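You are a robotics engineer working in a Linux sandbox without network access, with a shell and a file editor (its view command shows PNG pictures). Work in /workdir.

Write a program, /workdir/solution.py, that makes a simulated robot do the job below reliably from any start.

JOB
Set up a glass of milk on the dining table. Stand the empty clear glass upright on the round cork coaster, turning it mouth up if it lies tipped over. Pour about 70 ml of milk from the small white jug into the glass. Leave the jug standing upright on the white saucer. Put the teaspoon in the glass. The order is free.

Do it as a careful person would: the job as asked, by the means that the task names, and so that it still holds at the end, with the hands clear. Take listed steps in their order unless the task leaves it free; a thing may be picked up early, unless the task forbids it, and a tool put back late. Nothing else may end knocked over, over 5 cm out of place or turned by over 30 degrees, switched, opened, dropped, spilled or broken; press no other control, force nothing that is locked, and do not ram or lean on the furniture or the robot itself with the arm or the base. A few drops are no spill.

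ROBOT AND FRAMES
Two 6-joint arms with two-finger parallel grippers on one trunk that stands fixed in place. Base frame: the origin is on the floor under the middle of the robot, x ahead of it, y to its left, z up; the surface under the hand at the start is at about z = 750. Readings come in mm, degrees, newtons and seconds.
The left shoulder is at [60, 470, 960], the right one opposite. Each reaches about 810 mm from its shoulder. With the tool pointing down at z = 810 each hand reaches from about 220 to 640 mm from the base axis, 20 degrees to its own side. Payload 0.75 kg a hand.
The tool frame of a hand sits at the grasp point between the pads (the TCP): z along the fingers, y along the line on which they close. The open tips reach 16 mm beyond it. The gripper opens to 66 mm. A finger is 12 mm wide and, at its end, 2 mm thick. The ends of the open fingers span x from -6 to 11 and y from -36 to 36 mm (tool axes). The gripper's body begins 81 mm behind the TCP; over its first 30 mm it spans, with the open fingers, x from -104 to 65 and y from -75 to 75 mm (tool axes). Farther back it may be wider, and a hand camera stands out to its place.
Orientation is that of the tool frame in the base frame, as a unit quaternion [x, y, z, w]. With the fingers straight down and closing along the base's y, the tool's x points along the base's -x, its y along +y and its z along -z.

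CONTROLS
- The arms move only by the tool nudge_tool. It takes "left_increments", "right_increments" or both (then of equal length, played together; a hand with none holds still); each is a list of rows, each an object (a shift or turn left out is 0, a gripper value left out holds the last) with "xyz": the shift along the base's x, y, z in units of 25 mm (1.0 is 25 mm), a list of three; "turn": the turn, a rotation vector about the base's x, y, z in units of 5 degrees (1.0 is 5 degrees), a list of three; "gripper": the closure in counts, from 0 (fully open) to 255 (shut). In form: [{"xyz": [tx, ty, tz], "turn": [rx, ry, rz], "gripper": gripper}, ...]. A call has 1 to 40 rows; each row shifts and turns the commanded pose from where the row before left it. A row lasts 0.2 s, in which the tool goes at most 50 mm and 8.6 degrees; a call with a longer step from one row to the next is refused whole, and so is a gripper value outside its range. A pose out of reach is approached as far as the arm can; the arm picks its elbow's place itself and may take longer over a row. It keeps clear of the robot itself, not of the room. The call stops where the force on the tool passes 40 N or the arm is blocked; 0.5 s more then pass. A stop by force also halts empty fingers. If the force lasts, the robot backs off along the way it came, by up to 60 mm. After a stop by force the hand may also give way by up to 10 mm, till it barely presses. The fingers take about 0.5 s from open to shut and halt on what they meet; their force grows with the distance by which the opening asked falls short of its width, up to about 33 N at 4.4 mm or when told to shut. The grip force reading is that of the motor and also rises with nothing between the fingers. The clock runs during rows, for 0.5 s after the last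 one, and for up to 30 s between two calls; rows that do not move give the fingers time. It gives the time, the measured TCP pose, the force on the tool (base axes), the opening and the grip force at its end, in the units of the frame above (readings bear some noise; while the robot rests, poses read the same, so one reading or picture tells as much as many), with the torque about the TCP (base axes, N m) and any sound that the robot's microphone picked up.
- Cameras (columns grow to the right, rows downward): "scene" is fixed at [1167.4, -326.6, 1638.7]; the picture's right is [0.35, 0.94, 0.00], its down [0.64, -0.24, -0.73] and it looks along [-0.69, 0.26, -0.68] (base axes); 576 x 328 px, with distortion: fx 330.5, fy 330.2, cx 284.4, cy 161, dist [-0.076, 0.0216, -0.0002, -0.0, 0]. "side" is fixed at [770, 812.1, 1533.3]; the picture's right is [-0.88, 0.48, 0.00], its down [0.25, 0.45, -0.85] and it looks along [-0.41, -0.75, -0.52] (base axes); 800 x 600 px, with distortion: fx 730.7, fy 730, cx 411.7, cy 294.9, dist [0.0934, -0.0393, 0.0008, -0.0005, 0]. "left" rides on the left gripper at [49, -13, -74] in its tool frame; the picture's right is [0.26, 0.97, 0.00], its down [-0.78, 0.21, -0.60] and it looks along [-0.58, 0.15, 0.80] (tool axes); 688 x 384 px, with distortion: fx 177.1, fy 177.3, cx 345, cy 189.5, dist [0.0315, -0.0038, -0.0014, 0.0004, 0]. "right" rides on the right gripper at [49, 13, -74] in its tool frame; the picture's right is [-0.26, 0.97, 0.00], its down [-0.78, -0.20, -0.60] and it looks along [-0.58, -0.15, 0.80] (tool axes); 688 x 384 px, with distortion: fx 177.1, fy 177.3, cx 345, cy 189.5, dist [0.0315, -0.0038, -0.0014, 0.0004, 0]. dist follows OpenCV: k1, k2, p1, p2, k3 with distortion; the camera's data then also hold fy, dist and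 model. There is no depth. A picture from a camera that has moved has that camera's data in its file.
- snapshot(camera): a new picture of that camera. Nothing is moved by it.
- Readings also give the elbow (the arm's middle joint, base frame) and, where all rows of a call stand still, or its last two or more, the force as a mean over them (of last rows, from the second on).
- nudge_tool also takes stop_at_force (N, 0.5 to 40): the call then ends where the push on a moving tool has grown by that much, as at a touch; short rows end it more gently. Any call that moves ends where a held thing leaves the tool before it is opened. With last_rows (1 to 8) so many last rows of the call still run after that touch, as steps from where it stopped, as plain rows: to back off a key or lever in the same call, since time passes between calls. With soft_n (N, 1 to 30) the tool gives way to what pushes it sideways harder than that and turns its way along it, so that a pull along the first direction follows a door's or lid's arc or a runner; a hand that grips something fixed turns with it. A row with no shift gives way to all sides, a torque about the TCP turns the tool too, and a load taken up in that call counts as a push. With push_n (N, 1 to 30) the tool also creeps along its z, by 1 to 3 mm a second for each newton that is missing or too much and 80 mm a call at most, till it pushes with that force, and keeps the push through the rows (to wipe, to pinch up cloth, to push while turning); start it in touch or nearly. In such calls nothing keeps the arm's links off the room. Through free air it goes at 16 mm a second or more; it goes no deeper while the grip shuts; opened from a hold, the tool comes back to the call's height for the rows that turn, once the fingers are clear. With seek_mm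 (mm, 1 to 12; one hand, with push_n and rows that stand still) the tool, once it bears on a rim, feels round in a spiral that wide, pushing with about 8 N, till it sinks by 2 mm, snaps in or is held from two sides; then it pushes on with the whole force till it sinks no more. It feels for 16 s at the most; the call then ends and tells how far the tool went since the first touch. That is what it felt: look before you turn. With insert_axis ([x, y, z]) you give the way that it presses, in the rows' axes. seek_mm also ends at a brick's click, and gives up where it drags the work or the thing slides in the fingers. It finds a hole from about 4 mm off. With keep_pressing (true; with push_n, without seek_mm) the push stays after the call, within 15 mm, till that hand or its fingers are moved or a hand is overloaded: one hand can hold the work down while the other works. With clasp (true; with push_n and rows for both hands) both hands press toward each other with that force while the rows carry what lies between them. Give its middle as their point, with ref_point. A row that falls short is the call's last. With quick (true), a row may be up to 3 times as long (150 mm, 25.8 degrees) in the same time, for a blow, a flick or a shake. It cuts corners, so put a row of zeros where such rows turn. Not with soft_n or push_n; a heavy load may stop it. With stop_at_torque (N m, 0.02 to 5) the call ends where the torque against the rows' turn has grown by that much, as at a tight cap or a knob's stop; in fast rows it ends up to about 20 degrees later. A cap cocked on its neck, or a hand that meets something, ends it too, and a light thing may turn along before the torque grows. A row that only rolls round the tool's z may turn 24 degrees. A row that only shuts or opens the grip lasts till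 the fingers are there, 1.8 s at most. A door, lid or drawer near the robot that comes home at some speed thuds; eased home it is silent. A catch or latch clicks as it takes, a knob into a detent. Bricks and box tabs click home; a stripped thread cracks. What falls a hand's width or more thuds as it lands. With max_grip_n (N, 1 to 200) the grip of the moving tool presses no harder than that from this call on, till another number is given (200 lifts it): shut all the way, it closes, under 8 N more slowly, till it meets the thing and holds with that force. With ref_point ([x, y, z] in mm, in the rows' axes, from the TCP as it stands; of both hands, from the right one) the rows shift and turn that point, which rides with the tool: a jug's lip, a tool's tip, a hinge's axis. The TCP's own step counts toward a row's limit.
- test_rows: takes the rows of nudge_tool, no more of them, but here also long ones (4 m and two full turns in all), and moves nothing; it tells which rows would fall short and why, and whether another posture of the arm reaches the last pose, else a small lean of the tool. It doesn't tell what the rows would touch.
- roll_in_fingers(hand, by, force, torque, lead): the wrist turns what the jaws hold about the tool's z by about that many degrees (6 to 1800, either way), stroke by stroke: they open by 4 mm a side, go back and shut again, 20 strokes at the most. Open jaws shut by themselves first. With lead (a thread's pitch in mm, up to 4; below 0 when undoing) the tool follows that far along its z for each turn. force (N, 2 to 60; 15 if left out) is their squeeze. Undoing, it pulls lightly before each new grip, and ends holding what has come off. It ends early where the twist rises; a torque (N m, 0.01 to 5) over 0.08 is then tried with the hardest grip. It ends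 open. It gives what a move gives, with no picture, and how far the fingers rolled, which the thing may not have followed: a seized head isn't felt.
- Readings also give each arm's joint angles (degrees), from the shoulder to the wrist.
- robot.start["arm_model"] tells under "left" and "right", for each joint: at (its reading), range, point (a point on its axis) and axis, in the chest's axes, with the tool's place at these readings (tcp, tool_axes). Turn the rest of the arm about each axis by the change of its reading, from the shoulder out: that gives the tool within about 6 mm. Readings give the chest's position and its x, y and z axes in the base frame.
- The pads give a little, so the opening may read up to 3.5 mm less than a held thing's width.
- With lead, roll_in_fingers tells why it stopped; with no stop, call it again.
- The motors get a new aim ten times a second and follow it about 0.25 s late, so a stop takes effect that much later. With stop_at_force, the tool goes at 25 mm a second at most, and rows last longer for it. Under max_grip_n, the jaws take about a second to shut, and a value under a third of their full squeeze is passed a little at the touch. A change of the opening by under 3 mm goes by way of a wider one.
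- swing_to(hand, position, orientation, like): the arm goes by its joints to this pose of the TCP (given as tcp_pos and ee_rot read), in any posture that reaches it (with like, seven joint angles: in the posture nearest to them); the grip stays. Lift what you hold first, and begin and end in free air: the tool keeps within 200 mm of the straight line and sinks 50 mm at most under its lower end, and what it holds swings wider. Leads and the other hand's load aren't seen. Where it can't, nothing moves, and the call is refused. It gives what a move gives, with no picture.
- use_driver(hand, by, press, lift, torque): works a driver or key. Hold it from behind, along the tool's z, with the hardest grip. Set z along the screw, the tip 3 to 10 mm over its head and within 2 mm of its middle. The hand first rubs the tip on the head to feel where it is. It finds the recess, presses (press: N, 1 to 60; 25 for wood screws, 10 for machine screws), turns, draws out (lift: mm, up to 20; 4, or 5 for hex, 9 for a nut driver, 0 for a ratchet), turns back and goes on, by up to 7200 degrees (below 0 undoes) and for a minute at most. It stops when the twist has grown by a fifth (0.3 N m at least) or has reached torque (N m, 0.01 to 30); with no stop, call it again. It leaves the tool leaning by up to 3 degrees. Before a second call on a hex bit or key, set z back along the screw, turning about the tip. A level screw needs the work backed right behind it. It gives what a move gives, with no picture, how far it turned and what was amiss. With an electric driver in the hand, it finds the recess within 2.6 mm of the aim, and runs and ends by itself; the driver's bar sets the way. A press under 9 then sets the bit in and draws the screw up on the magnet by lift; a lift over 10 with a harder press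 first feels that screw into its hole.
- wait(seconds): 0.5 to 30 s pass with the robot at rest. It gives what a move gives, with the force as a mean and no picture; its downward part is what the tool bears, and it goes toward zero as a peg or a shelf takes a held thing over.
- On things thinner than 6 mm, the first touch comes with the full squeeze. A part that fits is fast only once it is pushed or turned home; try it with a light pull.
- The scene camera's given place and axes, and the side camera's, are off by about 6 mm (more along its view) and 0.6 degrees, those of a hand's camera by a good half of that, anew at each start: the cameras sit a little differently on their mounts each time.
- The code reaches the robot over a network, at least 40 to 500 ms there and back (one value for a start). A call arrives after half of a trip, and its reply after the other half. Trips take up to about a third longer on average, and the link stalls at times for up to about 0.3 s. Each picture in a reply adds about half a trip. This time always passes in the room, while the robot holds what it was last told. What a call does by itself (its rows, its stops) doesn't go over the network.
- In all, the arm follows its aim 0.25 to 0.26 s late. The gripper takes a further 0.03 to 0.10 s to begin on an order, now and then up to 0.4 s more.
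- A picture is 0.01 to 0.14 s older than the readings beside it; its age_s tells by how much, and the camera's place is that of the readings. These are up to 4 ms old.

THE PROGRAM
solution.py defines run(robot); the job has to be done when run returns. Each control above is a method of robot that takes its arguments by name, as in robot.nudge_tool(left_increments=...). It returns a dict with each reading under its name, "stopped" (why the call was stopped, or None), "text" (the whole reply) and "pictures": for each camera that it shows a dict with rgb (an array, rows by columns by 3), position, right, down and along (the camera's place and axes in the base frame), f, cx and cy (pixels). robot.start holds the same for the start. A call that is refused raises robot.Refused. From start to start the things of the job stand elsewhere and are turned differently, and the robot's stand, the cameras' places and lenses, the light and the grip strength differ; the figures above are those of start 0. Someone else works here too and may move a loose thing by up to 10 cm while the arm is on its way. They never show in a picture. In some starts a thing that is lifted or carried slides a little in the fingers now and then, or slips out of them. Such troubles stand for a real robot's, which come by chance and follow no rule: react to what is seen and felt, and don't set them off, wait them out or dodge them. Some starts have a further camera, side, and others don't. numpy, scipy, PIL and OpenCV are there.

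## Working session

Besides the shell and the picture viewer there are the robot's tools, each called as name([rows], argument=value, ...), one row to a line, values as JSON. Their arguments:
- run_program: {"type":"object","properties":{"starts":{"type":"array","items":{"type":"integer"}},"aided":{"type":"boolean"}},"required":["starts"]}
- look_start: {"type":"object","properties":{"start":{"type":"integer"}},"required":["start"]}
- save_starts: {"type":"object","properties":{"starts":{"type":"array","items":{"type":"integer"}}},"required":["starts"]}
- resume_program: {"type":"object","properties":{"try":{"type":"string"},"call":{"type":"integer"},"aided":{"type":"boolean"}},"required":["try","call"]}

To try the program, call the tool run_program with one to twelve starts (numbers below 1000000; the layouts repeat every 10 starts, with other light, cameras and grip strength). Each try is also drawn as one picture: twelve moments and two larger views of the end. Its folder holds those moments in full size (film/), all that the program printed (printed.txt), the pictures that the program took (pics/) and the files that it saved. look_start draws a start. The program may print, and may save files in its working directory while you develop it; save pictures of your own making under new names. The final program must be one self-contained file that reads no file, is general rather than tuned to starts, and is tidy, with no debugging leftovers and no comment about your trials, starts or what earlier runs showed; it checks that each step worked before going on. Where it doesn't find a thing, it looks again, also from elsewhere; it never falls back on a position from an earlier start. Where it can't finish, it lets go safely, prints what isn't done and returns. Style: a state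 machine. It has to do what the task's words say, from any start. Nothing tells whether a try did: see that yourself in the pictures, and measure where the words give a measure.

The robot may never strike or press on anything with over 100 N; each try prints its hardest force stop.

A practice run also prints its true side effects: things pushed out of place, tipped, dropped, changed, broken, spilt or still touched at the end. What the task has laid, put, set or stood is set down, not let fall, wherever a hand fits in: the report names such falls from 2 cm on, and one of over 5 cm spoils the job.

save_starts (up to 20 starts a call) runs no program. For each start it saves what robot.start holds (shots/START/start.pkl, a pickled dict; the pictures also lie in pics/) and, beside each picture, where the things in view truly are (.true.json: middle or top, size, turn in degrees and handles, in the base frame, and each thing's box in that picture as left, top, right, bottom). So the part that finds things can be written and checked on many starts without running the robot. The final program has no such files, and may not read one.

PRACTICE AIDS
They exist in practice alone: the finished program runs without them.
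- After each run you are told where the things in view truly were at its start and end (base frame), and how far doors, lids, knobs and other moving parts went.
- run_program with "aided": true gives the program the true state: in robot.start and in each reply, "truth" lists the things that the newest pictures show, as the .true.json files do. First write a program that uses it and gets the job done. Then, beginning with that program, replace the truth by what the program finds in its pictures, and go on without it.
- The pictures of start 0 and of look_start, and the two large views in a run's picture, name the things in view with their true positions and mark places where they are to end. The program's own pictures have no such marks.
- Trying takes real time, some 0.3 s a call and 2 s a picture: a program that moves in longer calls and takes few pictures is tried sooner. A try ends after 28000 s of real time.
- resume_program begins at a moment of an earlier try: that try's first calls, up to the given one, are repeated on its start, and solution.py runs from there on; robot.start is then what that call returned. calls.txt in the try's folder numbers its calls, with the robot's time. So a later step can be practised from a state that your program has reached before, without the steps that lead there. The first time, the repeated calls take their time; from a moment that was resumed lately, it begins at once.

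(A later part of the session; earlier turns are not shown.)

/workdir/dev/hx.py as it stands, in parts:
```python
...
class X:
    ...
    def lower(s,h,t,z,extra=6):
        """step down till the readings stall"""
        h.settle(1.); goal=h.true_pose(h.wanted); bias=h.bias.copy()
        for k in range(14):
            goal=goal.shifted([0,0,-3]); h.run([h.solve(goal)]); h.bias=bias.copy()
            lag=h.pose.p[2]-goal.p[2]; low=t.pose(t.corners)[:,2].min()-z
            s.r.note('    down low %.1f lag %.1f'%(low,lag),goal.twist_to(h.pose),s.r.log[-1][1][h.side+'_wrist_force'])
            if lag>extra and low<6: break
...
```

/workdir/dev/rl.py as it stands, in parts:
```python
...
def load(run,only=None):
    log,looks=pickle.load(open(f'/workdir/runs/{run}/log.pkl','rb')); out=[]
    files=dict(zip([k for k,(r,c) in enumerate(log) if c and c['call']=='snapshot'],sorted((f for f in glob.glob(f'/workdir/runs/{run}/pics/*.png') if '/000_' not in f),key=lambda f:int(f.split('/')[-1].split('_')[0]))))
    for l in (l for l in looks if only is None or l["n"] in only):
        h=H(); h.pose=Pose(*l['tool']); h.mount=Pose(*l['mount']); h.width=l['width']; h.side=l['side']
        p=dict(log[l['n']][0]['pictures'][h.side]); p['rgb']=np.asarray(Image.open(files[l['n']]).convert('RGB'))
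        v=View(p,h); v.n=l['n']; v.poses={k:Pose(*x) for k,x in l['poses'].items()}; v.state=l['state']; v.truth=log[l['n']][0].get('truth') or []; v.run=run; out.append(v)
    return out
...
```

```bash
cd /workdir && cat src/i_plan.py src/j_errands.py src/k_moves.py
```

```text
# ---------------------------------------------------------------- planning

PLATFORM_FRONT, PLATFORM_TOP, POST_FRONT = 195.0, 805.0, 40.0
CARRY_HEIGHT, HOVER_HEIGHT = 28.0, 135.0
POUR_TILTS = (0, 20, 30, 42, 55, 68, 80)
LEAST_VIEW = {'pour': 0.7, 'dip': 0.45}     # the share of the milk's far edge that the watching hand has to see
RESERVE = 4.0       # the ease that a step planned ahead needs beyond that of a step taken at once

Pick = namedtuple('Pick', 'ease hand thing grasp')


class Goal:
    """Where to take a held thing: its poses from the arrival to the end, relative to a base or to the room.

    The kind is 'rest', 'pour' or 'dip'; leads_on tells whether the job can go on from there."""

    def __init__(self, kind, steps, base, yaw, leads_on=lambda: True, cost=0.0):
        self.kind, self.steps, self.base, self.yaw, self.leads_on, self.cost = kind, steps, base, yaw, leads_on, cost
        self.lookouts = []

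    def placed(self, pose):
        return pose.shifted(self.base.pose.p) if self.base else pose

    @property
    def poses(self):
        return [self.placed(step) for step in self.steps]


def pouring(yaw, tilt):
    """The jug's pose from the foot of the glass; its lip comes over the glass as it tilts."""
    back, above = np.interp(tilt, (0, 20, 30), (80, 58, 12)), np.interp(tilt, (0, 20, 30, 55), (38, 44, 48, 25))
    R = rot_z(yaw) @ rot_y(-tilt)
    return Pose(back * towards(yaw) + (GLASS_HEIGHT + above) * UP - R @ JUG_LIP, R)


def dipping(yaw, pitch, height):
    """The spoon's pose from the foot of the glass, with the tip of its bowl at this height."""
    R = rot_z(yaw) @ rot_y(pitch)
    return Pose(18 * towards(yaw) + height * UP - R @ SPOON_TIP, R)


def facing(point, yaw, lean, distance):
    """A tool pose from which the hand's camera has a point in free view."""
    R = pointing(yaw, lean)
    return Pose(point - R @ [22, 0, distance], R)


def joint_line(hand, start, end):
    count = 1
    while True:
        path = np.linspace(start, end, count + 1)
        poses = [hand.forward(q) for q in path]
        longest = max(max(np.divide(a.gap(b), (28, 6))) for a, b in zip(poses, poses[1:]))
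        if longest < 1:
            return list(path[1:])
        count = max(count + 1, int(count * longest))


def joint_path(hand, poses, least=-8.0):
    """The joint readings along tool poses, or None where the arm cannot follow them."""
    path = [hand.wanted]
    for pose in poses:
        path.append(hand.solve(pose))
        if hand.slack(path[-1]) < min(least, hand.slack(path[0]) - 1) or np.abs(path[-1] - path[-2]).max() > 30:
            return None
    return path[1:]


class Planner:
    """Chooses grasps, goals and ways that the arms can follow without touching anything."""

    def __init__(self, scene):
        self.scene = scene
        self.tried, self.blind = [], []     # tool poses of the picks so far, and of lookouts that showed nothing

    def room(self, hand, q, opening, load=None, held=None, spare=(), alone=False):
        """The least distance from an arm and its load to anything else.

        Spare names things that may be touched; the fingers and the load may then touch the table as well."""
        centres, radii = hand.balls(q, opening)
        body = slice(2 * len(FINGER_BALLS), len(radii))
        if load:
            centres = np.vstack([centres, (hand.true_pose(q) @ held)(load.skin)])
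            radii = np.r_[radii, np.zeros(len(load.skin))]
        gaps = [(centres[:, 2] - TABLE - radii)[body if spare else slice(None)],
                np.maximum(centres[:, 0] - PLATFORM_FRONT, centres[:, 2] - PLATFORM_TOP) - radii,
                np.maximum(centres[:, 0] - POST_FRONT, np.abs(centres[:, 1]) - 60) - radii]
        for thing in self.scene.things:
            riding = thing.holder is hand or (load and load in (thing, thing.base))
            if thing.place and not riding and thing not in spare:
                near = np.linalg.norm(centres - thing.centre, axis=1) < 180
                gaps.append(thing.distance(centres[near]) - radii[near])
        if not alone:
            other = self.scene.other(hand)
            others, sizes = other.balls(other.q, other.width)
            gaps.append((np.linalg.norm(centres[:, None] - others, axis=2) - sizes).min(axis=1) - radii - 15)
        return np.concatenate(gaps).min()

    def is_clear(self, hand, path, margin, least_at_end):
        """Whether a path keeps this margin, or at least as much room as its ends have."""
        def room(q):
            return self.room(hand, q, hand.width, hand.load, hand.load and hand.load.place)
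        least = min(margin, room(hand.wanted) - 2, max(room(path[-1]) - 2, least_at_end))
        return all(room(q) > least for q in path)

    def swing(self, hand, pose, least_at_end=0.0):
        """A way for a hand by its joints, with the arm raised as far as need be."""
        start, end = hand.wanted, hand.solve(pose)
        if hand.slack(end) < -8:
            raise Setback(f'a pose is out of reach of the {hand.side} arm')
        for first, last in sorted(itertools.product((0, 12, 25, 40), repeat=2), key=sum):
            corners = [start, start - [0, first, 0, 0, 0, 0], end - [0, last, 0, 0, 0, 0], end]
            path = [q for a, b in zip(corners, corners[1:]) if (a != b).any() for q in joint_line(hand, a, b)] or [end]
            lows = [(c[:, 2] - r).min() for c, r in (hand.balls(q, hand.width) for q in [start] + path)]
            high = min(lows) > min(lows[0], lows[-1], TABLE + HOVER_HEIGHT) - 8
            if high and self.is_clear(hand, path, 30, least_at_end):
                return path
        raise Setback(f'there is no free way for the {hand.side} hand')

    def carry(self, hand, pose):
        """A way that takes the hand's load to this pose, as low and as short as can be."""
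        load = hand.load
        middle = Pose(load.middle)
        grip = (load.place @ middle).inverse()
        start, end = hand.target @ load.place @ middle, pose @ middle
        twist = start.twist_to(end)
        across = unit(np.cross(UP, twist[:3]))
        ways = itertools.product((0, 20, 50, 100), (0, 50, -50, 100, -100, 160, -160, 230, -230), (0, 180))
        for rise, aside, spin in sorted(ways, key=lambda way: 4 * way[0] + abs(way[1]) + way[2]):
            via = start.nudged(twist / 2).turned(spin * UP).shifted(aside * across)
            corners = [start] + [corner.shifted(rise * UP) for corner in (start, via, end)] + [end]
            poses = [p @ grip for a, b in zip(corners, corners[1:]) if sum(a.gap(b)) > 0.1 for p in a.line_to(b, 12, 4)]
            path = joint_path(hand, poses or [end @ grip], -4.0)
            if path and self.is_clear(hand, path, 16, -np.inf):
                return path
        if load is self.scene.spoon:
            return self.swing(hand, end @ grip)
        raise Setback(f'there is no free way for the {load.name}')

    @staticmethod
    def approach(hand, thing, grasp):
        """The tool's poses for a grasp: high above it, just before it and at it."""
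        at = thing.pose @ grasp.tool
        before = at.shifted(-(grasp.depth + 20) * at.R[:, 2])
        rise = max(TABLE + HOVER_HEIGHT - min(before(FINGER_TIP)[2], before(HAND_BALLS[:, :3])[:, 2].min() - 17), 10)
        return [before.shifted(rise * (UP + 0.2 * towards(heading(hand.shoulder - at.p)))), before, at]

    def picks(self, thing):
        """The grasps that a hand can reach, the easiest first."""
        found = []
        for grasp, hand in itertools.product(thing.grasps(), self.scene.hands):
            at = thing.pose @ grasp.tool
            if hand.slack(hand.solve(at)) < 0 or sum(sum(at.gap(other)) < 30 for other in self.tried) > 2:
                continue
            path = np.array([hand.solve(pose) for pose in self.approach(hand, thing, grasp)])
            slack = min(map(hand.slack, path))
            if slack > 0 and np.abs(np.diff(path, axis=0)).max() < 60:
                room = min(self.room(hand, q, thing.opening, spare=[thing], alone=True)
                           for q in (*path, path[:2].mean(axis=0)))
                if room > 3:
                    found.append(Pick(min(slack, 1.5 * (room - 3), 25), hand, thing, grasp))
        return sorted(found, key=lambda pick: pick.grasp.cost - pick.ease)

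    def served(self, hand, thing, held, goals, least, start):
        """The goals that are easy enough for a thing held like this, each with its ease, the easiest first."""
        grip, rated = held.inverse(), []
        for goal in self.suited(held, goals):
            if hand.slack(hand.solve(goal.placed(goal.steps[-1]) @ grip)) < least:
                continue
            path = np.array([hand.solve(pose @ grip) for pose in goal.poses])
            slack = min(*map(hand.slack, path), 25)
            if slack >= least and np.abs(np.diff(path, axis=0)).max() < 50:
                rated.append((np.abs(path[0] - start).sum() / 30 - slack + goal.cost, slack, goal, path))
        for _, slack, goal, path in sorted(rated, key=lambda entry: entry[0]):
            spare = [thing, goal.base, self.scene.coaster if goal.base is self.scene.glass else None]
            rooms = [self.room(hand, q, 20, thing, held, spare, True) for q in path]
            rooms.append(self.room(hand, path[-1], 20, spare=[thing], alone=True) + 8)
            if min(rooms) > 7 + 0.75 * least and goal.leads_on():
                yield slack, goal

    def best_goal(self, hand, goals, least):
        """The easiest of the goals to which the hand can carry its load, in view of the other hand if need be."""
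        held = hand.load.place
        for _, goal in itertools.islice(self.served(hand, hand.load, held, goals, least, hand.q), 8):
            with contextlib.suppress(Setback):
                way, work = self.carry(hand, goal.poses[0]), [hand.solve(pose @ held.inverse()) for pose in goal.poses]
                if goal.kind != 'rest':
                    goal.lookouts = self.lookouts(self.scene.other(hand), way, work, LEAST_VIEW[goal.kind])
                if goal.kind == 'rest' or goal.lookouts:
                    return goal
        return None

    def best_pick(self, thing, goals, least, least_of_pick):
        """The pick that serves one of the goals best, or None."""
        rated = []
        for pick in [pick for pick in self.picks(thing) if pick.ease >= least_of_pick][:16] if goals else ():
            if rated and max(rated)[0] >= pick.ease - pick.grasp.cost:
                break
            start = pick.hand.solve(thing.pose @ pick.grasp.tool)
            served = next(self.served(pick.hand, thing, pick.grasp.held, goals, least, start), None)
            if served:
                rated.append((min(served[0], pick.ease) - pick.grasp.cost, len(rated), pick))
        return max(rated)[2] if rated else None

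    @staticmethod
    def suited(held, goals):
        """Milk is poured with the fingers by the jug's handle, and a spoon dipped with them near its end."""
        tip = held.inverse()(FINGER_TIP)
        fit = {'rest': True, 'pour': abs(heading(tip)) < 60, 'dip': tip[0] < -28}
        return [goal for goal in goals if fit[goal.kind]]

    def viewpoints(self, hand, point):
        """Up to four poses from which a hand sees a place on the table from different sides."""
        def suits(pose):
            q = hand.solve(pose)
            return hand.slack(q) > 4 and self.room(hand, q, FULL_OPENING, alone=True) > 35

        place, found = np.r_[point[:2], TABLE + 60], []
        for yaw in heading(point - hand.shoulder) + np.arange(-60, 61, 15):
            found += itertools.islice(filter(suits, (facing(place, yaw, lean, 200) for lean in (60, 48, 36, 24))), 1)
        return [found[round(k)] for k in np.linspace(0, len(found) - 1, min(len(found), 4))]

    def lookouts(self, hand, way, work, least_view):
        """Poses from which a hand sees the milk in the glass while the other comes this way and works there."""
        worker, glass, found = self.scene.other(hand), self.scene.glass, []
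        screens = [thing for thing in self.scene.known() if thing not in (glass, self.scene.coaster)]
        for yaw, lean, distance in itertools.product(range(0, 360, 12), (42, 52, 62), (165, 230, 320)):
            pose = facing(glass.centre, yaw, lean, distance)
            q, eye = hand.solve(pose), (pose @ hand.mount).p
            if hand.slack(q) < 2 or any(pose.gap(other)[0] < 60 for other in self.blind):
                continue
            rooms, views, marks = [], [], np.vstack(far_edges(glass, eye, (GLASS_FLOOR + 6, GLASS_FLOOR + 20)))
            for q_worker in work + way[::3]:
                with supposing(worker, q=q_worker):
                    rooms.append(self.room(hand, q, FULL_OPENING))
                    if len(views) < len(work):
                        views.append(before_wood(eye, marks, [worker] + screens).mean())
            if min(rooms) > 20 and min(views) > least_view:
                merit = min(hand.slack(q), 15) + min(*rooms, 45) / 2 + 60 * min(views)
                found.append((merit - abs(lean - 52) / 4 - distance / 4, pose))
        return [pose for _, pose in sorted(found, key=lambda entry: -entry[0])]


# ---------------------------------------------------------------- what to move next, and where

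LANDING_TILTS = (0.0, 6.0, 12.0)
SPOTS = [np.array([x, y, TABLE]) for x in range(290, 500, 50) for y in range(-450, 310, 50)]


class Errands:
    """The goals for each thing from which the job can be finished with a given ease."""

    def __init__(self, planner, least):
        self.planner, self.scene, self.least = planner, planner.scene, least

    def due(self):
        """The things that may bring the job forward now."""
        scene = self.scene
        if scene.glass.pose.tilt > 45:
            return [scene.glass, scene.jug, scene.spoon]
        if not scene.poured:
            return [scene.glass, scene.jug] if not scene.glass_is_placed() else [scene.jug, scene.glass]
        left = [(scene.jug, scene.jug_is_placed()), (scene.glass, scene.glass_is_placed()),
                (scene.spoon, scene.spoon.base)]
        return [thing for thing, done in left if not done][:1]

    def choices(self, thing):
        """The direct goals for a thing, and those on the bare table that serve as a stop on the way."""
        scene, can = self.scene, self.can
        if thing is scene.glass:
            direct = self.onto(scene.coaster, thing, self.can_pour) if not scene.glass_is_placed() else []
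            return direct, self.aside(thing, lambda: can(thing, self.onto(scene.coaster, thing)) and self.can_pour())
        if scene.glass.pose.tilt > 45:
            return [], self.aside(thing, self.frees_glass) if thing.holder or not self.frees_glass() else []
        if thing is scene.spoon:
            direct = self.dips()
        else:
            direct = self.onto(scene.saucer, thing) if scene.poured else self.pours()
        return direct, self.aside(thing, lambda: can(thing, direct))

    def can(self, thing, goals):
        return self.planner.best_pick(thing, goals, self.least + RESERVE, self.least + RESERVE) is not None

    def can_pour(self):
        return self.scene.poured or self.can(self.scene.jug, self.pours())

    def frees_glass(self):
        return any(pick.ease >= self.least + RESERVE for pick in self.planner.picks(self.scene.glass))

    def pours(self):
        return [Goal('pour', [pouring(yaw, tilt) for tilt in POUR_TILTS], self.scene.glass, yaw)
                for yaw in range(0, 360, 15)]

    def dips(self):
        return [Goal('dip', [dipping(yaw, pitch, z) for z in (GLASS_HEIGHT + 22, GLASS_FLOOR)], self.scene.glass, yaw)
                for yaw in range(0, 360, 15) for pitch in (65, 72)]

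    def onto(self, base, thing, test=None):
        """Where the arm is too short, a vessel comes down on the near edge of its foot and settles from there."""
        def leaning(step, tilt):
            return step.turned(tilt * np.cross(UP, near), step.p + 30 * near)

        upright = self.rests(thing, base.top * UP, base, range(0, 360, 15), test)
        shoulder = min((hand.shoulder for hand in self.scene.hands), key=partial(apart, base.pose.p))
        near = towards(heading(shoulder - base.pose.p))
        return [Goal('rest', [leaning(step, tilt) for step in goal.steps], base, goal.yaw, goal.leads_on, 0.8 * tilt)
                for tilt in LANDING_TILTS for goal in upright]

    def aside(self, thing, test=None):
        others = [other for other in self.scene.things if other.place and other is not thing and not other.base]
        free = [spot for spot in SPOTS if all(other.distance(spot + 10 * UP) > 65 for other in others)]
        return [goal for spot in free for goal in self.rests(thing, spot, None, range(0, 360, 30), test)]

    def nearby(self, thing):
        """Lists of goals on the bare table for a held thing, from right beneath it to farther off."""
        pose, spots = thing.pose, self.aside(thing)
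        beneath = self.rests(thing, np.r_[pose.p[:2], TABLE], None, [pose.yaw], None, 12.0)
        return [beneath] + [[goal for goal in spots if apart(goal.steps[0].p, pose.p) < way] for way in (70, 150, 900)]

    def rests(self, thing, point, base, yaws, test, height=CARRY_HEIGHT):
        """Goals that set a thing down at a point, provided that the test then holds."""
        @lru_cache(None)
        def holds(yaw):
            with supposing(thing, place=Pose(point + (base.pose.p if base else 0), rot_z(yaw)), holder=None):
                return not test or test()

        return [Goal('rest', [Pose(point + z * UP, rot_z(yaw)) for z in (height, 0)], base, yaw,
                     partial(holds, 0 if thing is self.scene.glass else yaw)) for yaw in yaws]


# ---------------------------------------------------------------- moves

PARKING = (300, 430, 1060, 30, 0)
THICKEST = 13.0     # no wall or handle that is pinched here is wider


def post(hand, x, y, z, yaw, lean):
    """A pose given for the right hand, with y outward and the yaw towards the middle; mirrored for the left."""
    return Pose([x, -y * hand.sign, z], pointing(yaw * hand.sign, lean))


class Moves:
    """The moves and checks that the states are made of. Each raises a Setback where it fails."""

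    def __init__(self, robot):
        self.robot, self.scene = robot, Scene(robot)
        self.planner = Planner(self.scene)

    def swing(self, hand, pose, least_at_end=0.0):
        hand.run(self.planner.swing(hand, pose, least_at_end))

    @staticmethod
    def glide(hand, pose, step=8.0, within=None):
        """Takes the tool straight to a pose."""
        path = joint_path(hand, hand.target.line_to(pose, step, step / 3), -14.0)
        if not path:
            raise Setback(f'a pose is out of reach of the {hand.side} arm')
        hand.run(path)
        if within:
            hand.settle(within)

    def bring(self, hand, pose, step=5.0, within=1.5):
        """Takes the hand's load straight to a pose."""
        self.glide(hand, pose @ hand.load.place.inverse(), step, within)
        self.check_grip(hand)

    def carry(self, hand, pose):
        """Takes the hand's load to a pose by a free way, looking now and then."""
        path, reach = self.planner.carry(hand, pose), hand.load.reach()
        for stretch in np.array_split(path, 1 + len(path) // 14):
            self.check_hold(hand, min(reach - 4, hand.load.secure))
            hand.run(stretch)
            self.check_grip(hand)
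            self.watch(hand)

    def withdraw(self, hand):
        while hand.way_out:
            self.glide(hand, hand.way_out[-1])
            hand.way_out.pop()

    def park(self, hand):
        pose = post(hand, *PARKING)
        if not hand.load and hand.pose.gap(pose)[0] > 40:
            self.swing(hand, pose)

    def sweep(self, hand, poses):
        """The views from these poses; a hand with a load looks from where it is."""
        if hand.load:
            return [self.scene.look(hand)[0]]
        self.park(self.scene.other(hand))
        hand.grip(FULL_OPENING)
        views, early = [], []
        for pose in itertools.chain(poses, early):
            with contextlib.suppress(Setback):
                self.swing(hand, pose, 30.0)
                view, _ = self.scene.look(hand, surveying=True)
                if hand.aligned:
                    views.append(view)
                elif pose not in early:
                    early.append(pose)
        return views

    @staticmethod
    def press_down(hand, height, give, deepest=-30.0):
        """Lowers the tool in small steps until it trails by give, or by more where that comes early.

        height() is the gap that is thought to be left."""
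        pose, bias = hand.target, hand.bias.copy()
        for _ in range(16):
            pose = pose.shifted(-3 * UP)
            hand.run([hand.solve(pose)])
            hand.bias = bias.copy()
            if hand.pose.p[2] - pose.p[2] > give + np.clip(1.5 * height(), 0, 7) or height() < deepest:
                if height() > 9:
                    break
                return
        raise Setback(f'the {hand.side} hand did not come down where it should')

    def watch(self, hand, *needed):
        """Looks, and stops the work if a thing has gone from its place or the needed things are not seen."""
        for _ in range(2):
            view, seen = self.scene.look(hand)
            unseen = [thing for thing in needed if thing not in seen]
            if not unseen:
                break
        for thing in self.scene.known():
            if not thing.holder and (thing in unseen or thing.misses >= 3):
                self.scene.lose(thing)
                raise Setback(f'the {thing.name} is not seen where it was')
        return view

    @staticmethod
    def is_gripping(hand):
        return hand.load.thinnest < hand.width < THICKEST

    def check_grip(self, hand):
        if not self.is_gripping(hand):
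            raise Setback(f'the {hand.load.name} is not between the fingers')

    @staticmethod
    def check_hold(hand, least):
        if hand.load.reach() < least:
            raise Setback(f'the {hand.load.name} has slid in the fingers')

    def let_go(self, hand):
        """Opens the fingers and draws them back the way they point."""
        hand.grip(hand.load.opening)
        back = hand.pose.shifted(-(hand.load.reach() + 20) * hand.pose.R[:, 2])
        hand.way_out = [back.shifted(35 * UP), back]

    def look_on(self, hand, goal):
        """Posts a hand where it will see the glass while the other takes its load to a goal there."""
        for pose in goal.lookouts:
            with contextlib.suppress(Setback):
                way = self.planner.swing(hand, pose)
                break
        else:
            raise Setback(f'the {hand.side} hand finds no place to watch the glass from')
        hand.grip(FULL_OPENING)
        hand.run(way)
        self.watch(hand)
        if self.scene.glass.misses:
            self.watch_glass(hand)

    def watch_glass(self, observer):
        try:
            return self.watch(observer, self.scene.glass)
        except Setback as setback:
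            self.distrust(observer, str(setback))

    def distrust(self, observer, reason):
        """Stops the work, and has the glass watched from elsewhere next time."""
        self.planner.blind.append(observer.pose)
        raise Setback(reason)
```

```bash
cd /workdir && cat src/l_job.py; cat dev/tail.py; cat dev/ed.py; cat dev/kk.sh
```

```text
# ---------------------------------------------------------------- the job

MILK_WANTED, MILK_MARGIN, MILK_PER_DEGREE, STEEPEST = 70.0, 8.0, 5.4, 88.0
SURVEY = ((300, 130, 1130, 22, 12), (380, 220, 1080, 30, 0), (300, 120, 1020, 30, 0), (460, 220, 1000, -30, 0),
          (480, 300, 1000, 60, 15), (300, 340, 1000, 60, 0))
SURVEY_SHIFTS = ((0, 0, 0, 0, 0), (40, -70, -20, -25, 12), (10, 120, -20, -50, 8))
EASES = ((14, 14), (14, 7), (10, 7), (7, 7), (14, 1), (7, 1), (1, 1))     # asked of a goal and of the pick for it
MOST_SETBACKS, MOST_PICKS, MOST_TRIES = 24, 22, 3
FAULTS = (Setback, ValueError, IndexError, cv2.error)       # a fit may also break down on a bad picture


class Job(Moves):
    """The state machine. Each state is a method that returns the next state, or None at the end."""

    def __init__(self, robot):
        super().__init__(robot)
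        self.setbacks, self.picks, self.tries, self.rounds, self.inspected = 0, 0, 0, 0, False
        self.pick, self.goal = None, None
        self.tilted, self.dry_tilt = 0.0, 65.0      # the jug's steepest tilt so far, and that by which milk has to flow
        self.doubted = np.inf                       # the last unlikely reading of the milk

    def run(self):
        state = self.calibrate
        while state:
            try:
                state = state()
            except FAULTS as fault:
                print(f'Setback: {fault}.')
                self.setbacks += 1
                state = self.recover if self.setbacks < MOST_SETBACKS else self.give_up

    @property
    def worker(self):
        return self.pick.hand

    def calibrate(self):
        """Finds each camera's place on its hand from the fingers, seen against the bright room."""
        for hand in self.scene.hands:
            for lean in (50, 65, 35):
                if hand.mount is hand.given_mount:
                    self.swing(hand, post(hand, 450, 470, 1170, 0, lean))
                    views = [hand.photograph(self.scene.belief)]
                    hand.grip(24)
                    views.append(hand.photograph(self.scene.belief))
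                    hand.grip(FULL_OPENING)
                    mount, share = fit_mount(hand.mount, views)
                    hand.mount = mount if share > 0.65 else hand.mount
        return self.survey

    def survey(self):
        """Looks over the whole table from several places, and from other ones in each further round."""
        scene, shift, views = self.scene, SURVEY_SHIFTS[self.rounds], []
        for hand in scene.hands:
            views += self.sweep(hand, [post(hand, *np.add(place, shift)) for place in SURVEY])
            if not scene.other(hand).aligned:
                scene.find(views, scene.landmarks)
        scene.find(views, scene.things)
        if scene.missing() and scene.holding():
            return self.put_down
        self.rounds += 1
        return self.decide

    def seek(self):
        """Looks round the places where the missing things were last seen."""
        scene = self.scene
        for thing in [thing for thing in scene.missing() if thing.place]:
            hand = min(scene.hands, key=lambda hand: (bool(hand.load), apart(hand.shoulder, thing.centre)))
            scene.find(self.sweep(hand, self.planner.viewpoints(hand, thing.centre)), [thing], 0.5)
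        return self.survey if scene.missing() else self.decide

    def decide(self):
        """Chooses the next step."""
        scene = self.scene
        if scene.missing() or not scene.is_aligned():
            if self.rounds < len(SURVEY_SHIFTS):
                return self.seek if scene.is_aligned() else self.survey
            print('Not found: ' + (', '.join(thing.name for thing in scene.missing()) or 'a landmark') + '.')
            return self.give_up
        self.rounds = 0
        if scene.holding():
            return self.deliver
        due = Errands(self.planner, 0).due()
        if not due:
            return self.finish if self.inspected else self.inspect
        for least, least_of_pick, thing, goals in self.options(due) if self.picks < MOST_PICKS else ():
            self.pick = self.planner.best_pick(thing, goals, least, least_of_pick)
            if self.pick:
                return self.take
        if not self.inspected:
            return self.inspect
        print('No way to go on was found.')
        return self.give_up

    def options(self, things):
        """The things' goals, from easy to hard. A stop on the way ranks the lower, the more a thing has made."""
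        order = sorted(itertools.product(range(len(EASES)), (False, True), things),
                       key=lambda option: option[0] + option[1] * (0.5 + 2 * option[2].stops))
        errands = lru_cache(None)(lambda least, thing: Errands(self.planner, least).choices(thing))
        for level, stop, thing in order:
            yield (*EASES[level], thing, errands(EASES[level][0], thing)[stop])

    def take(self):
        _, hand, thing, grasp = self.pick
        scene, stations = self.scene, partial(self.planner.approach, hand, thing, grasp)
        self.picks, self.tries, self.inspected = self.picks + 1, 0, False
        self.planner.tried.append(stations()[2])
        self.planner.blind = []
        self.park(scene.other(hand))
        self.swing(hand, stations()[0])
        self.watch(hand)
        hand.grip(thing.opening)
        self.glide(hand, stations()[0], 12.0, 3.0)
        self.watch(hand, thing)
        hand.way_out = stations()[:1]
        self.glide(hand, stations()[1], 10.0, 1.5)
        self.watch(hand, thing)
        self.glide(hand, stations()[1], 5.0, 1.2)
        hand.way_out = stations()[:2]
        self.reach_in(hand, thing, grasp)
        hand.grip(0)
        scene.attach(thing, hand, grasp)
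        self.check_grip(hand)
        hand.way_out = []
        self.watch(hand)
        self.glide(hand, hand.target.shifted(CARRY_HEIGHT * UP), 5.0, 2.0)
        self.check_grip(hand)
        scene.belief.loosen(thing, thing.freedom(thing.pose, 2, 7))
        self.watch(hand)
        return self.deliver

    def reach_in(self, hand, thing, grasp):
        """Goes the last way to a grasp: round a vessel's wall, or down to the table on both sides of the spoon."""
        at = thing.pose @ grasp.tool
        self.glide(hand, at.shifted(-(grasp.depth + 4) * at.R[:, 2]), 5.0, 1.0)
        self.watch(hand, thing)
        at = thing.pose @ grasp.tool
        if thing is self.scene.spoon:
            self.glide(hand, at.shifted(6 * UP), 3.0, 1.0)
            self.press_down(hand, lambda: hand.pose.p[2] - at.p[2], 4.0)
            return
        self.glide(hand, at, 4.0)
        if hand.pose.gap(at)[0] > 11:
            raise Setback(f'the fingers met the {thing.name} too early')
        hand.settle(1.0, 3)

    def deliver(self):
        """Chooses a goal for the thing as it lies in the fingers, and carries it there."""
        hand, thing, other = self.worker, self.worker.load, self.scene.other(self.worker)
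        if thing.reach() < thing.secure or self.tries == MOST_TRIES:
            return self.put_down
        self.tries += 1
        self.park(other)
        self.goal = goal = self.choose_goal(hand, thing)
        if not goal:
            return self.put_down
        if goal.kind != 'rest':
            self.look_on(other, goal)
        elif not goal.base and not (thing is self.scene.glass and thing.pose.tilt > 45):
            thing.stops += 1
        self.carry(hand, goal.poses[0])
        return {'rest': self.set_down, 'pour': self.pour, 'dip': self.dip}[goal.kind]

    def choose_goal(self, hand, thing):
        for least, _, _, goals in self.options([thing]):
            goal = self.planner.best_goal(hand, goals, least - RESERVE)
            if goal:
                return goal
        return None

    def put_down(self):
        """Takes the held thing to the nearest free place, so that it can be picked up anew."""
        hand = self.worker
        nearby = Errands(self.planner, 0).nearby(hand.load)
        found = (self.planner.best_goal(hand, goals, -4) for goals in nearby[int(hand.load.pose.tilt > 30):])
        self.goal = next(filter(None, found), nearby[0][0])
        self.carry(hand, self.goal.poses[0])
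        return self.set_down

    def set_down(self):
        hand, goal = self.worker, self.goal
        thing = hand.load
        self.bring(hand, goal.poses[0], 6.0, 2.0)
        self.watch(hand, *[goal.base] * bool(goal.base))
        hand.way_out = [hand.target]
        self.bring(hand, goal.poses[1].shifted(12 * UP))
        self.watch(hand)
        self.bring(hand, goal.poses[1].shifted(9 * UP), 3.0, 1.0)
        floor = goal.poses[1](thing.corners)[:, 2].min()
        self.press_down(hand, lambda: thing.pose(thing.corners)[:, 2].min() - floor, thing.give)
        if thing is self.scene.spoon:       # the fingertips need room to open above the table
            self.glide(hand, hand.pose.shifted(3 * UP))
        self.let_go(hand)
        self.scene.lay(thing, standing(thing.pose))
        self.watch(hand)
        self.withdraw(hand)
        if thing not in self.scene.look(hand)[1]:       # from above, a jug hardly stands out from the saucer
            self.scene.lose(thing)
        return self.decide

    def pour(self):
        """Tilts the jug step by step, while the other hand reads the level in the glass."""
        scene, hand, goal = self.scene, self.worker, self.goal
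        observer = scene.other(hand)
        for tilt in POUR_TILTS[:3]:
            self.check_hold(hand, scene.jug.secure)
            self.bring(hand, goal.placed(pouring(goal.yaw, tilt)), 6.0, 2.0)
            hand.way_out.append(hand.target)
            self.watch_glass(observer)
            self.watch(hand)
        while scene.milk < MILK_WANTED - 1 and tilt < STEEPEST:
            self.check_hold(hand, scene.jug.secure - 3)
            step = max(0.55 * (MILK_WANTED - scene.milk) / MILK_PER_DEGREE, self.tilted - 5 - tilt)
            tilt += np.clip(step, 0.7, 3.0)
            self.tilted = max(self.tilted, tilt)
            self.bring(hand, goal.placed(pouring(goal.yaw, tilt)), 3.0, 2.5)
            self.watch(hand)
            self.read_level(observer)
            if scene.milk < MILK_PER_DEGREE * (tilt - self.dry_tilt):
                self.dry_tilt += 5.0
                self.distrust(observer, 'too little milk is seen in the glass')
        scene.poured, scene.jug.stops, self.tries = True, 0, 0
        self.withdraw(hand)
        self.read_level(observer)       # the level sinks a little once the flow has stopped
        scene.poured = scene.milk > MILK_WANTED - MILK_MARGIN or tilt >= STEEPEST
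        self.watch(hand)
        return self.deliver

    def read_level(self, observer):
        """Reads the milk until it has stopped rising. A leap or a drop counts once a second lookout shows it too."""
        scene = self.scene
        for _ in range(6):
            self.robot.wait(seconds=2.0)
            reading = milk_in(scene.glass, self.watch_glass(observer))
            rise = reading - scene.milk
            if not -16 < rise < 40 and abs(reading - self.doubted) > 10:
                self.doubted = reading
                self.distrust(observer, f'a reading of {reading:.0f} ml is unlikely')
            scene.milk = reading
            scene.glass.filled |= reading > 0
            if rise < 1.5 or reading > MILK_WANTED + 2:
                return

    def dip(self):
        """Lowers the spoon until its bowl stands on the bottom of the glass, and lets it lean on the rim."""
        scene, hand, goal = self.scene, self.worker, self.goal
        spoon, observer = scene.spoon, scene.other(hand)
        self.bring(hand, goal.poses[0], 6.0, 2.0)
        self.watch_glass(observer)
        self.watch(hand)
        self.bring(hand, goal.poses[0])
        hand.way_out = [hand.target]
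        self.bring(hand, goal.poses[1].shifted(45 * UP))
        self.watch_glass(observer)
        self.bring(hand, goal.poses[1].shifted(8 * UP))
        self.press_down(hand, lambda: spoon.pose(SPOON_TIP)[2] - goal.poses[1](SPOON_TIP)[2], spoon.give, -5.0)
        self.check_dipped(observer)
        self.let_go(hand)
        scene.lay(spoon, goal.placed(dipping(goal.yaw, SPOON_LEAN, GLASS_FLOOR)))
        spoon.place, spoon.base = scene.glass.pose.inverse() @ spoon.pose, scene.glass
        self.withdraw(hand)
        self.check_dipped(observer)
        return self.decide

    def check_dipped(self, observer):
        scene = self.scene
        if dark_share(scene.glass, self.watch_glass(observer), scene.milk) < 0.02:
            if not scene.spoon.holder:
                scene.lose(scene.spoon)
            self.distrust(observer, 'the teaspoon is not seen in the milk')

    def inspect(self):
        """Looks everything over once more before ending, so that whatever has moved is put right."""
        self.inspected = True
        return self.survey

    def recover(self):
        """Gives up a thing that has left the fingers, and backs out of where the hands are."""
        for hand in self.scene.hands:
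            if hand.load and not self.is_gripping(hand):
                thing = hand.load
                hand.grip(thing.opening)
                hand.way_out = hand.way_out or [hand.pose.shifted(70 * UP)]
                self.scene.lose(thing)
            self.withdraw(hand)
        return self.decide

    def give_up(self):
        """Backs out and sets down what is held."""
        for _ in range(3):
            with contextlib.suppress(*FAULTS):
                self.recover()
                if self.scene.holding():
                    self.put_down()
                    self.set_down()
        return self.finish

    def finish(self):
        """Draws the hands back and tells how things stand."""
        for hand in self.scene.hands * 2:
            with contextlib.suppress(*FAULTS):
                self.withdraw(hand)
                self.park(hand)
        scene = self.scene
        steps = {'the glass on the coaster': scene.glass_is_placed(),
                 f'about {MILK_WANTED:.0f} ml of milk in the glass': abs(scene.milk - MILK_WANTED) < 12,
                 'the jug on the saucer': scene.jug_is_placed(), 'the teaspoon in the glass': scene.spoon.base}
        left = [step for step, done in steps.items() if not done]
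        print('Not done: ' + '; '.join(left) + '.' if left else 'Done.', f'The glass holds {scene.milk:.0f} ml.')


def run(robot):
    Job(robot).run()


# ---- development logging
import pickle, traceback, time
np.set_printoptions(suppress=True,linewidth=220,precision=1)
class Log:
    def __init__(s,robot): s.robot=robot; s.start=robot.start; s.Refused=robot.Refused; s.log=[({k:v for k,v in robot.start.items()},None)]; s.out=open('notes.txt','w'); s.truth=list(robot.start.get('truth') or []); s.t=0; s.job=None
    def __getattr__(s,name):
        f=getattr(s.robot,name)
        def call(**kw):
            try: r=f(**kw)
            except s.Refused as e: s.note('REFUSED',e); raise
            k=dict(r); k['pictures']={c:{a:b for a,b in p.items() if a!='rgb'} for c,p in (r.get('pictures') or {}).items()}
            s.log.append((k,{'call':name,'kw':kw})); s.truth=list(r.get('truth') or [])+s.truth[:40]; s.t=r.get('time_s',s.t)
            if r.get('stopped'): s.note('STOP',r['stopped'],[r.get(h+'_wrist_force') for h in('left','right')])
            for h in('left','right'):
                if h+'_increments' in kw:
                    F=np.linalg.norm(r[h+'_wrist_force'])
                    if F>28: s.note('   force',h,round(F),r[h+'_joint angles'])
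            if 'sound' in r['text'].lower(): s.note('SOUND',[l for l in r['text'].split('\n') if 'sound' in l.lower()])
            return r
        return call
    def note(s,*a): print('[%d %.0fs]'%(len(s.log)-1,s.t),*a,file=s.out,flush=True)
def true_poses(T):
    T={t['name']:t for t in T[::-1]}; o={}
    for a,b in (('milk jug','jug'),('saucer','saucer'),('coaster','coaster'),('teaspoon','teaspoon'),('tumbler','glass')):
        if a in T: o[b]=T[a]
    return o
def overlay(view,things,k=2,gamma=.7):
    im=cv2.resize((255*(view.rgb/255.)**gamma).astype(np.uint8)[...,::-1],None,fx=k,fy=k,interpolation=cv2.INTER_CUBIC)
    for t in things:
        if t.place is None: continue
        rel=view.pose.inverse()@t.pose
        for X,N,line,_ in t.marks(view,rel):
            if len(X):
                c=rel(X)
                for u,v in view.pixels(c[view.shows(c)]): cv2.circle(im,(int(((u+.5)*k-.5)*16),int(((v+.5)*k-.5)*16)),9,(0,0,255) if line=='rough' else (0,255,0),-1,cv2.LINE_AA,4)
    return im
def wrapm(cls,name,after=None,before=None):
    f=getattr(cls,name); static=isinstance(cls.__dict__.get(name),staticmethod)
    def g(*a,**k):
        if before: before(*a)
        r=f(*a,**k)
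        if after: after(r,*a)
        return r
    g.__name__=name; setattr(cls,name,staticmethod(g) if static else g)
def run(robot):
    R=Log(robot); last={}; looks=[]
    def err(t):
        T=true_poses(R.log[-1][0].get('truth') or []).get(t.name)
        if not T: return ''
        c=np.array(T.get('centre',T.get('top')),float)
        mine={'jug':lambda:t.pose([18.1,0,50]),'glass':lambda:t.pose([0,0,46]),'teaspoon':lambda:t.pose([0,0,7])}.get(t.name,lambda:np.r_[t.pose.p[:2],c[2]])()
        if t.name in('coaster','saucer') and not last.get('n')==len(R.log): last.update(n=len(R.log),drift=mine-c)
        elif t.name not in('coaster','saucer'): mine=mine-last.get('drift',0)
        return '(%s%s)'%(','.join('%.0f'%v for v in mine-c),' t%d/%d'%(round(t.pose.tilt),T['tilt']) if t.holder and 'tilt' in T else '')
    wrapm(Belief,'accept',after=lambda r,b,g:last.update(g=g))
    def looked(r,sc,h):
        v,seen=r; g=last.pop('g',None); n=len(R.log)-1
        looks.append(dict(n=n,side=h.side,tool=(h.pose.p,h.pose.R),mount=(h.mount.p,h.mount.R),width=h.width,poses={t.name:(t.pose.p,t.pose.R) for t in sc.known()},state=last.get('state')))
        R.note('  look',h.side[0],'w%.1f'%h.width,*(['%.0f/%.1f'%(np.linalg.norm(g.twists[:3]),np.linalg.norm(g.twists[3:6]))]+['%s%s %s%s'%(t.name[:5],'*r%.0f'%t.reach() if t.holder else '','%d:%.2f'%(g.count[t],g.support[t]) if t in g.count else 'OUT',err(t)) for t in sc.known() if g.count.get(t,99)>9 and not t.base] if g else ['not aligned']))
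        cv2.imwrite('o%03d.jpg'%n,overlay(v,sc.known()),[cv2.IMWRITE_JPEG_QUALITY,85])
    wrapm(Scene,'look',after=looked)
    wrapm(Scene,'find',after=lambda r,sc,v,th,*a:len(th)!=3 and R.note('found',len(v),*['%s %s y%.0f t%.0f;'%(t.name[:5],t.centre.round(),t.pose.yaw,t.pose.tilt) for t in th if not t.lost]))
    wrapm(Arm,'settle',after=lambda r,h,*a:r>2.6 and R.note('     settle left %.1f'%r))
    wrapm(Moves,'press_down',before=lambda h,height,*a:last.update(h0=(height(),len(R.log))),after=lambda r,h,height,*a:R.note('   pressed: height %.1f -> %.1f in %d'%(last['h0'][0],height(),len(R.log)-last['h0'][1])))
    ds=dark_share; globals()['dark_share']=lambda *a:(R.note('   dark %.3f'%ds(*a)),ds(*a))[1]
    wrapm(Job,'read_level',after=lambda r,j,o:R.note('   tilt %.1f milk %.1f'%(j.scene.jug.pose.tilt,j.scene.milk)))
    wrapm(Job,'choose_goal',after=lambda g,j,h,t:g and R.note('   goal',g.kind,g.base.name if g.base else g.poses[-1].p,g.yaw,'q',h.solve(g.poses[-1]@t.place.inverse()),'reach %.0f'%t.reach()))
    fm=fit_mount
    def fm2(m,v):
        r=fm(m,v); R.note('mount',m.twist_to(r[0]),'%.2f'%r[1]); return r
    globals()['fit_mount']=fm2
    def entering(name):
        def f(j):
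            last['state']=name; p=j.pick
            R.note('==',name,*(['%s %s ease %.0f cost %.0f tip'%(p.hand.side,p.thing.name,p.ease,p.grasp.cost),p.grasp.tool(FINGER_TIP),p.hand.solve(p.thing.pose@p.grasp.tool)] if name=='take' else []))
        return f
    for name in 'calibrate survey seek take deliver put_down set_down pour dip inspect recover give_up finish'.split(): wrapm(Job,name,before=entering(name))
    import builtins
    def pr(*a,**k):
        builtins.print(*a,**k)
        if 'file' not in k: R.note('PRINT',*a)
    globals()['print']=pr
    try: Job(R).run()
    except Exception: R.note(traceback.format_exc()); print(traceback.format_exc()[-500:])
    pickle.dump((R.log,looks),open('log.pkl','wb'))
def sub(f,a,b,n=1):
    f='/workdir/src/'+f if '/' not in f else f
    s=open(f).read(); assert s.count(a)>=1,(f,a); open(f,'w').write(s.replace(a,b) if n==0 else s.replace(a,b,n))
def between(f,a,b,new):
    f='/workdir/src/'+f if '/' not in f else f
    s=open(f).read(); i=s.index(a); j=s.index(b,i) if b else len(s); open(f,'w').write(s[:i]+new+s[j:])
#!/bin/bash
cd /workdir; python dev/kin.py 0 2 4 6 8 > /tmp/k1.txt 2>&1 & python dev/kin.py 1 3 5 7 9 > /tmp/k2.txt 2>&1; wait; cat /tmp/k1.txt /tmp/k2.txt | tr -d '\n' | sed -E 's/([0-9] (OK|FAILED))/\n\1/g; s/   / |/g; s/ -> / >/g; s/ q3 /q/g; s/teaspoon/spoon/g' | cut -c1-420
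```

```bash
cd /workdir && ls runs | tail -15; cat dev/rl.py; cat > /tmp/oor.py <<'E'
import pickle,glob,re,collections,numpy as np
for f in sorted(glob.glob('runs/01[4-7]*/log.pkl')):
    L,_=pickle.load(open(f,'rb'))
    for i,(r,c) in enumerate(L):
        if c and 'reach' in r.get('text','').lower():
            m=[l for l in r['text'].split('\n') if 'reach' in l]
            print(f.split('/')[1],i,len(c['kw'].get('left_increments') or c['kw'].get('right_increments') or []),r.get('stopped'),m[0][:260])
E
python /tmp/oor.py | head -70
```

```text
016_start78
016_start79
017_start72
017_start76
017_start77
017_start78
017_start80
017_start81
017_start82
017_start83
017_start84
017_start85
017_start87
017_start89
018_start1
"""load looks of a run as views"""
exec(open('/workdir/dev/off.py').read())
from PIL import Image
class H: pass
def load(run,only=None):
    log,looks=pickle.load(open(f'/workdir/runs/{run}/log.pkl','rb')); out=[]
    files=dict(zip([k for k,(r,c) in enumerate(log) if c and c['call']=='snapshot'],sorted((f for f in glob.glob(f'/workdir/runs/{run}/pics/*.png') if '/000_' not in f),key=lambda f:int(f.split('/')[-1].split('_')[0]))))
    for l in (l for l in looks if only is None or l["n"] in only):
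        h=H(); h.pose=Pose(*l['tool']); h.mount=Pose(*l['mount']); h.width=l['width']; h.side=l['side']
        p=dict(log[l['n']][0]['pictures'][h.side]); p['rgb']=np.asarray(Image.open(files[l['n']]).convert('RGB'))
        v=View(p,h); v.n=l['n']; v.poses={k:Pose(*x) for k,x in l['poses'].items()}; v.state=l['state']; v.truth=log[l['n']][0].get('truth') or []; v.run=run; out.append(v)
    return out
def crop(v,pts,size=400,gamma=.6,marks=(),margin=1.25):
    px=v.project(pts); c=(px.min(0)+px.max(0))/2; r=max((px.max(0)-px.min(0)).max()*margin/2,14); k=size/2/r
    M=np.array([[k,0,size/2-k*c[0]],[0,k,size/2-k*c[1]]]); im=cv2.warpAffine((255*(v.rgb/255.)**gamma).astype(np.uint8)[...,::-1].copy(),M,(size,size),flags=cv2.INTER_CUBIC)
    for X,col in marks:
        for u in v.project(X)@M[:,:2].T+M[:,2]: cv2.circle(im,tuple((u*16).astype(int)),14,col,-1,cv2.LINE_AA,4)
    cv2.putText(im,'%s:%d'%(v.run.split('start')[1],v.n),(3,14),0,.5,(0,255,255),1); return im
def sheet(ims,cols,f='/workdir/viz/a.png'):
    ims=list(ims)
    while len(ims)%cols: ims.append(ims[0]*0)
    cv2.imwrite(f,np.vstack([np.hstack(ims[k:k+cols]) for k in range(0,len(ims),cols)]))
017_start77 446 1 None left hand out of reach, approached as far as the arm can: row 1 (row 1: the arm would meet the robot's body; short by 6.0 mm and 0.0 degrees)
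017_start77 448 1 None left hand out of reach, approached as far as the arm can: row 1 (row 1: the arm would meet the robot's body; short by 3.0 mm and 0.0 degrees)
017_start87 213 40 None right hand out of reach, approached as far as the arm can: row 22 (row 22: the arm would meet the robot's body; short by 6.0 mm and 3.0 degrees)
017_start87 640 40 None left hand out of reach, approached as far as the arm can: row 21 (row 21: the arm would meet the robot's body; short by 4.0 mm and 2.0 degrees)
017_start87 641 12 None left hand out of reach, approached as far as the arm can: row 12 (row 12: the arm would meet the robot's body; short by 6.0 mm and 2.0 degrees)
017_start87 678 40 None left hand out of reach, approached as far as the arm can: row 2 (row 2: the arm would meet the robot's body; short by 19.0 mm and 3.0 degrees)
017_start87 679 13 None left hand out of reach, approached as far as the arm can: row 13 (row 13: the arm would meet the robot's body; short by 8.0 mm and 3.0 degrees)
017_start87 716 39 None left hand out of reach, approached as far as the arm can: row 15 (row 15: the arm would meet the robot's body; short by 5.0 mm and 2.0 degrees)
017_start87 720 19 None left hand out of reach, approached as far as the arm can: row 14 (row 14: joint 5 at its end (1 is at the shoulder); short by 16.0 mm and 3.0 degrees)
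```

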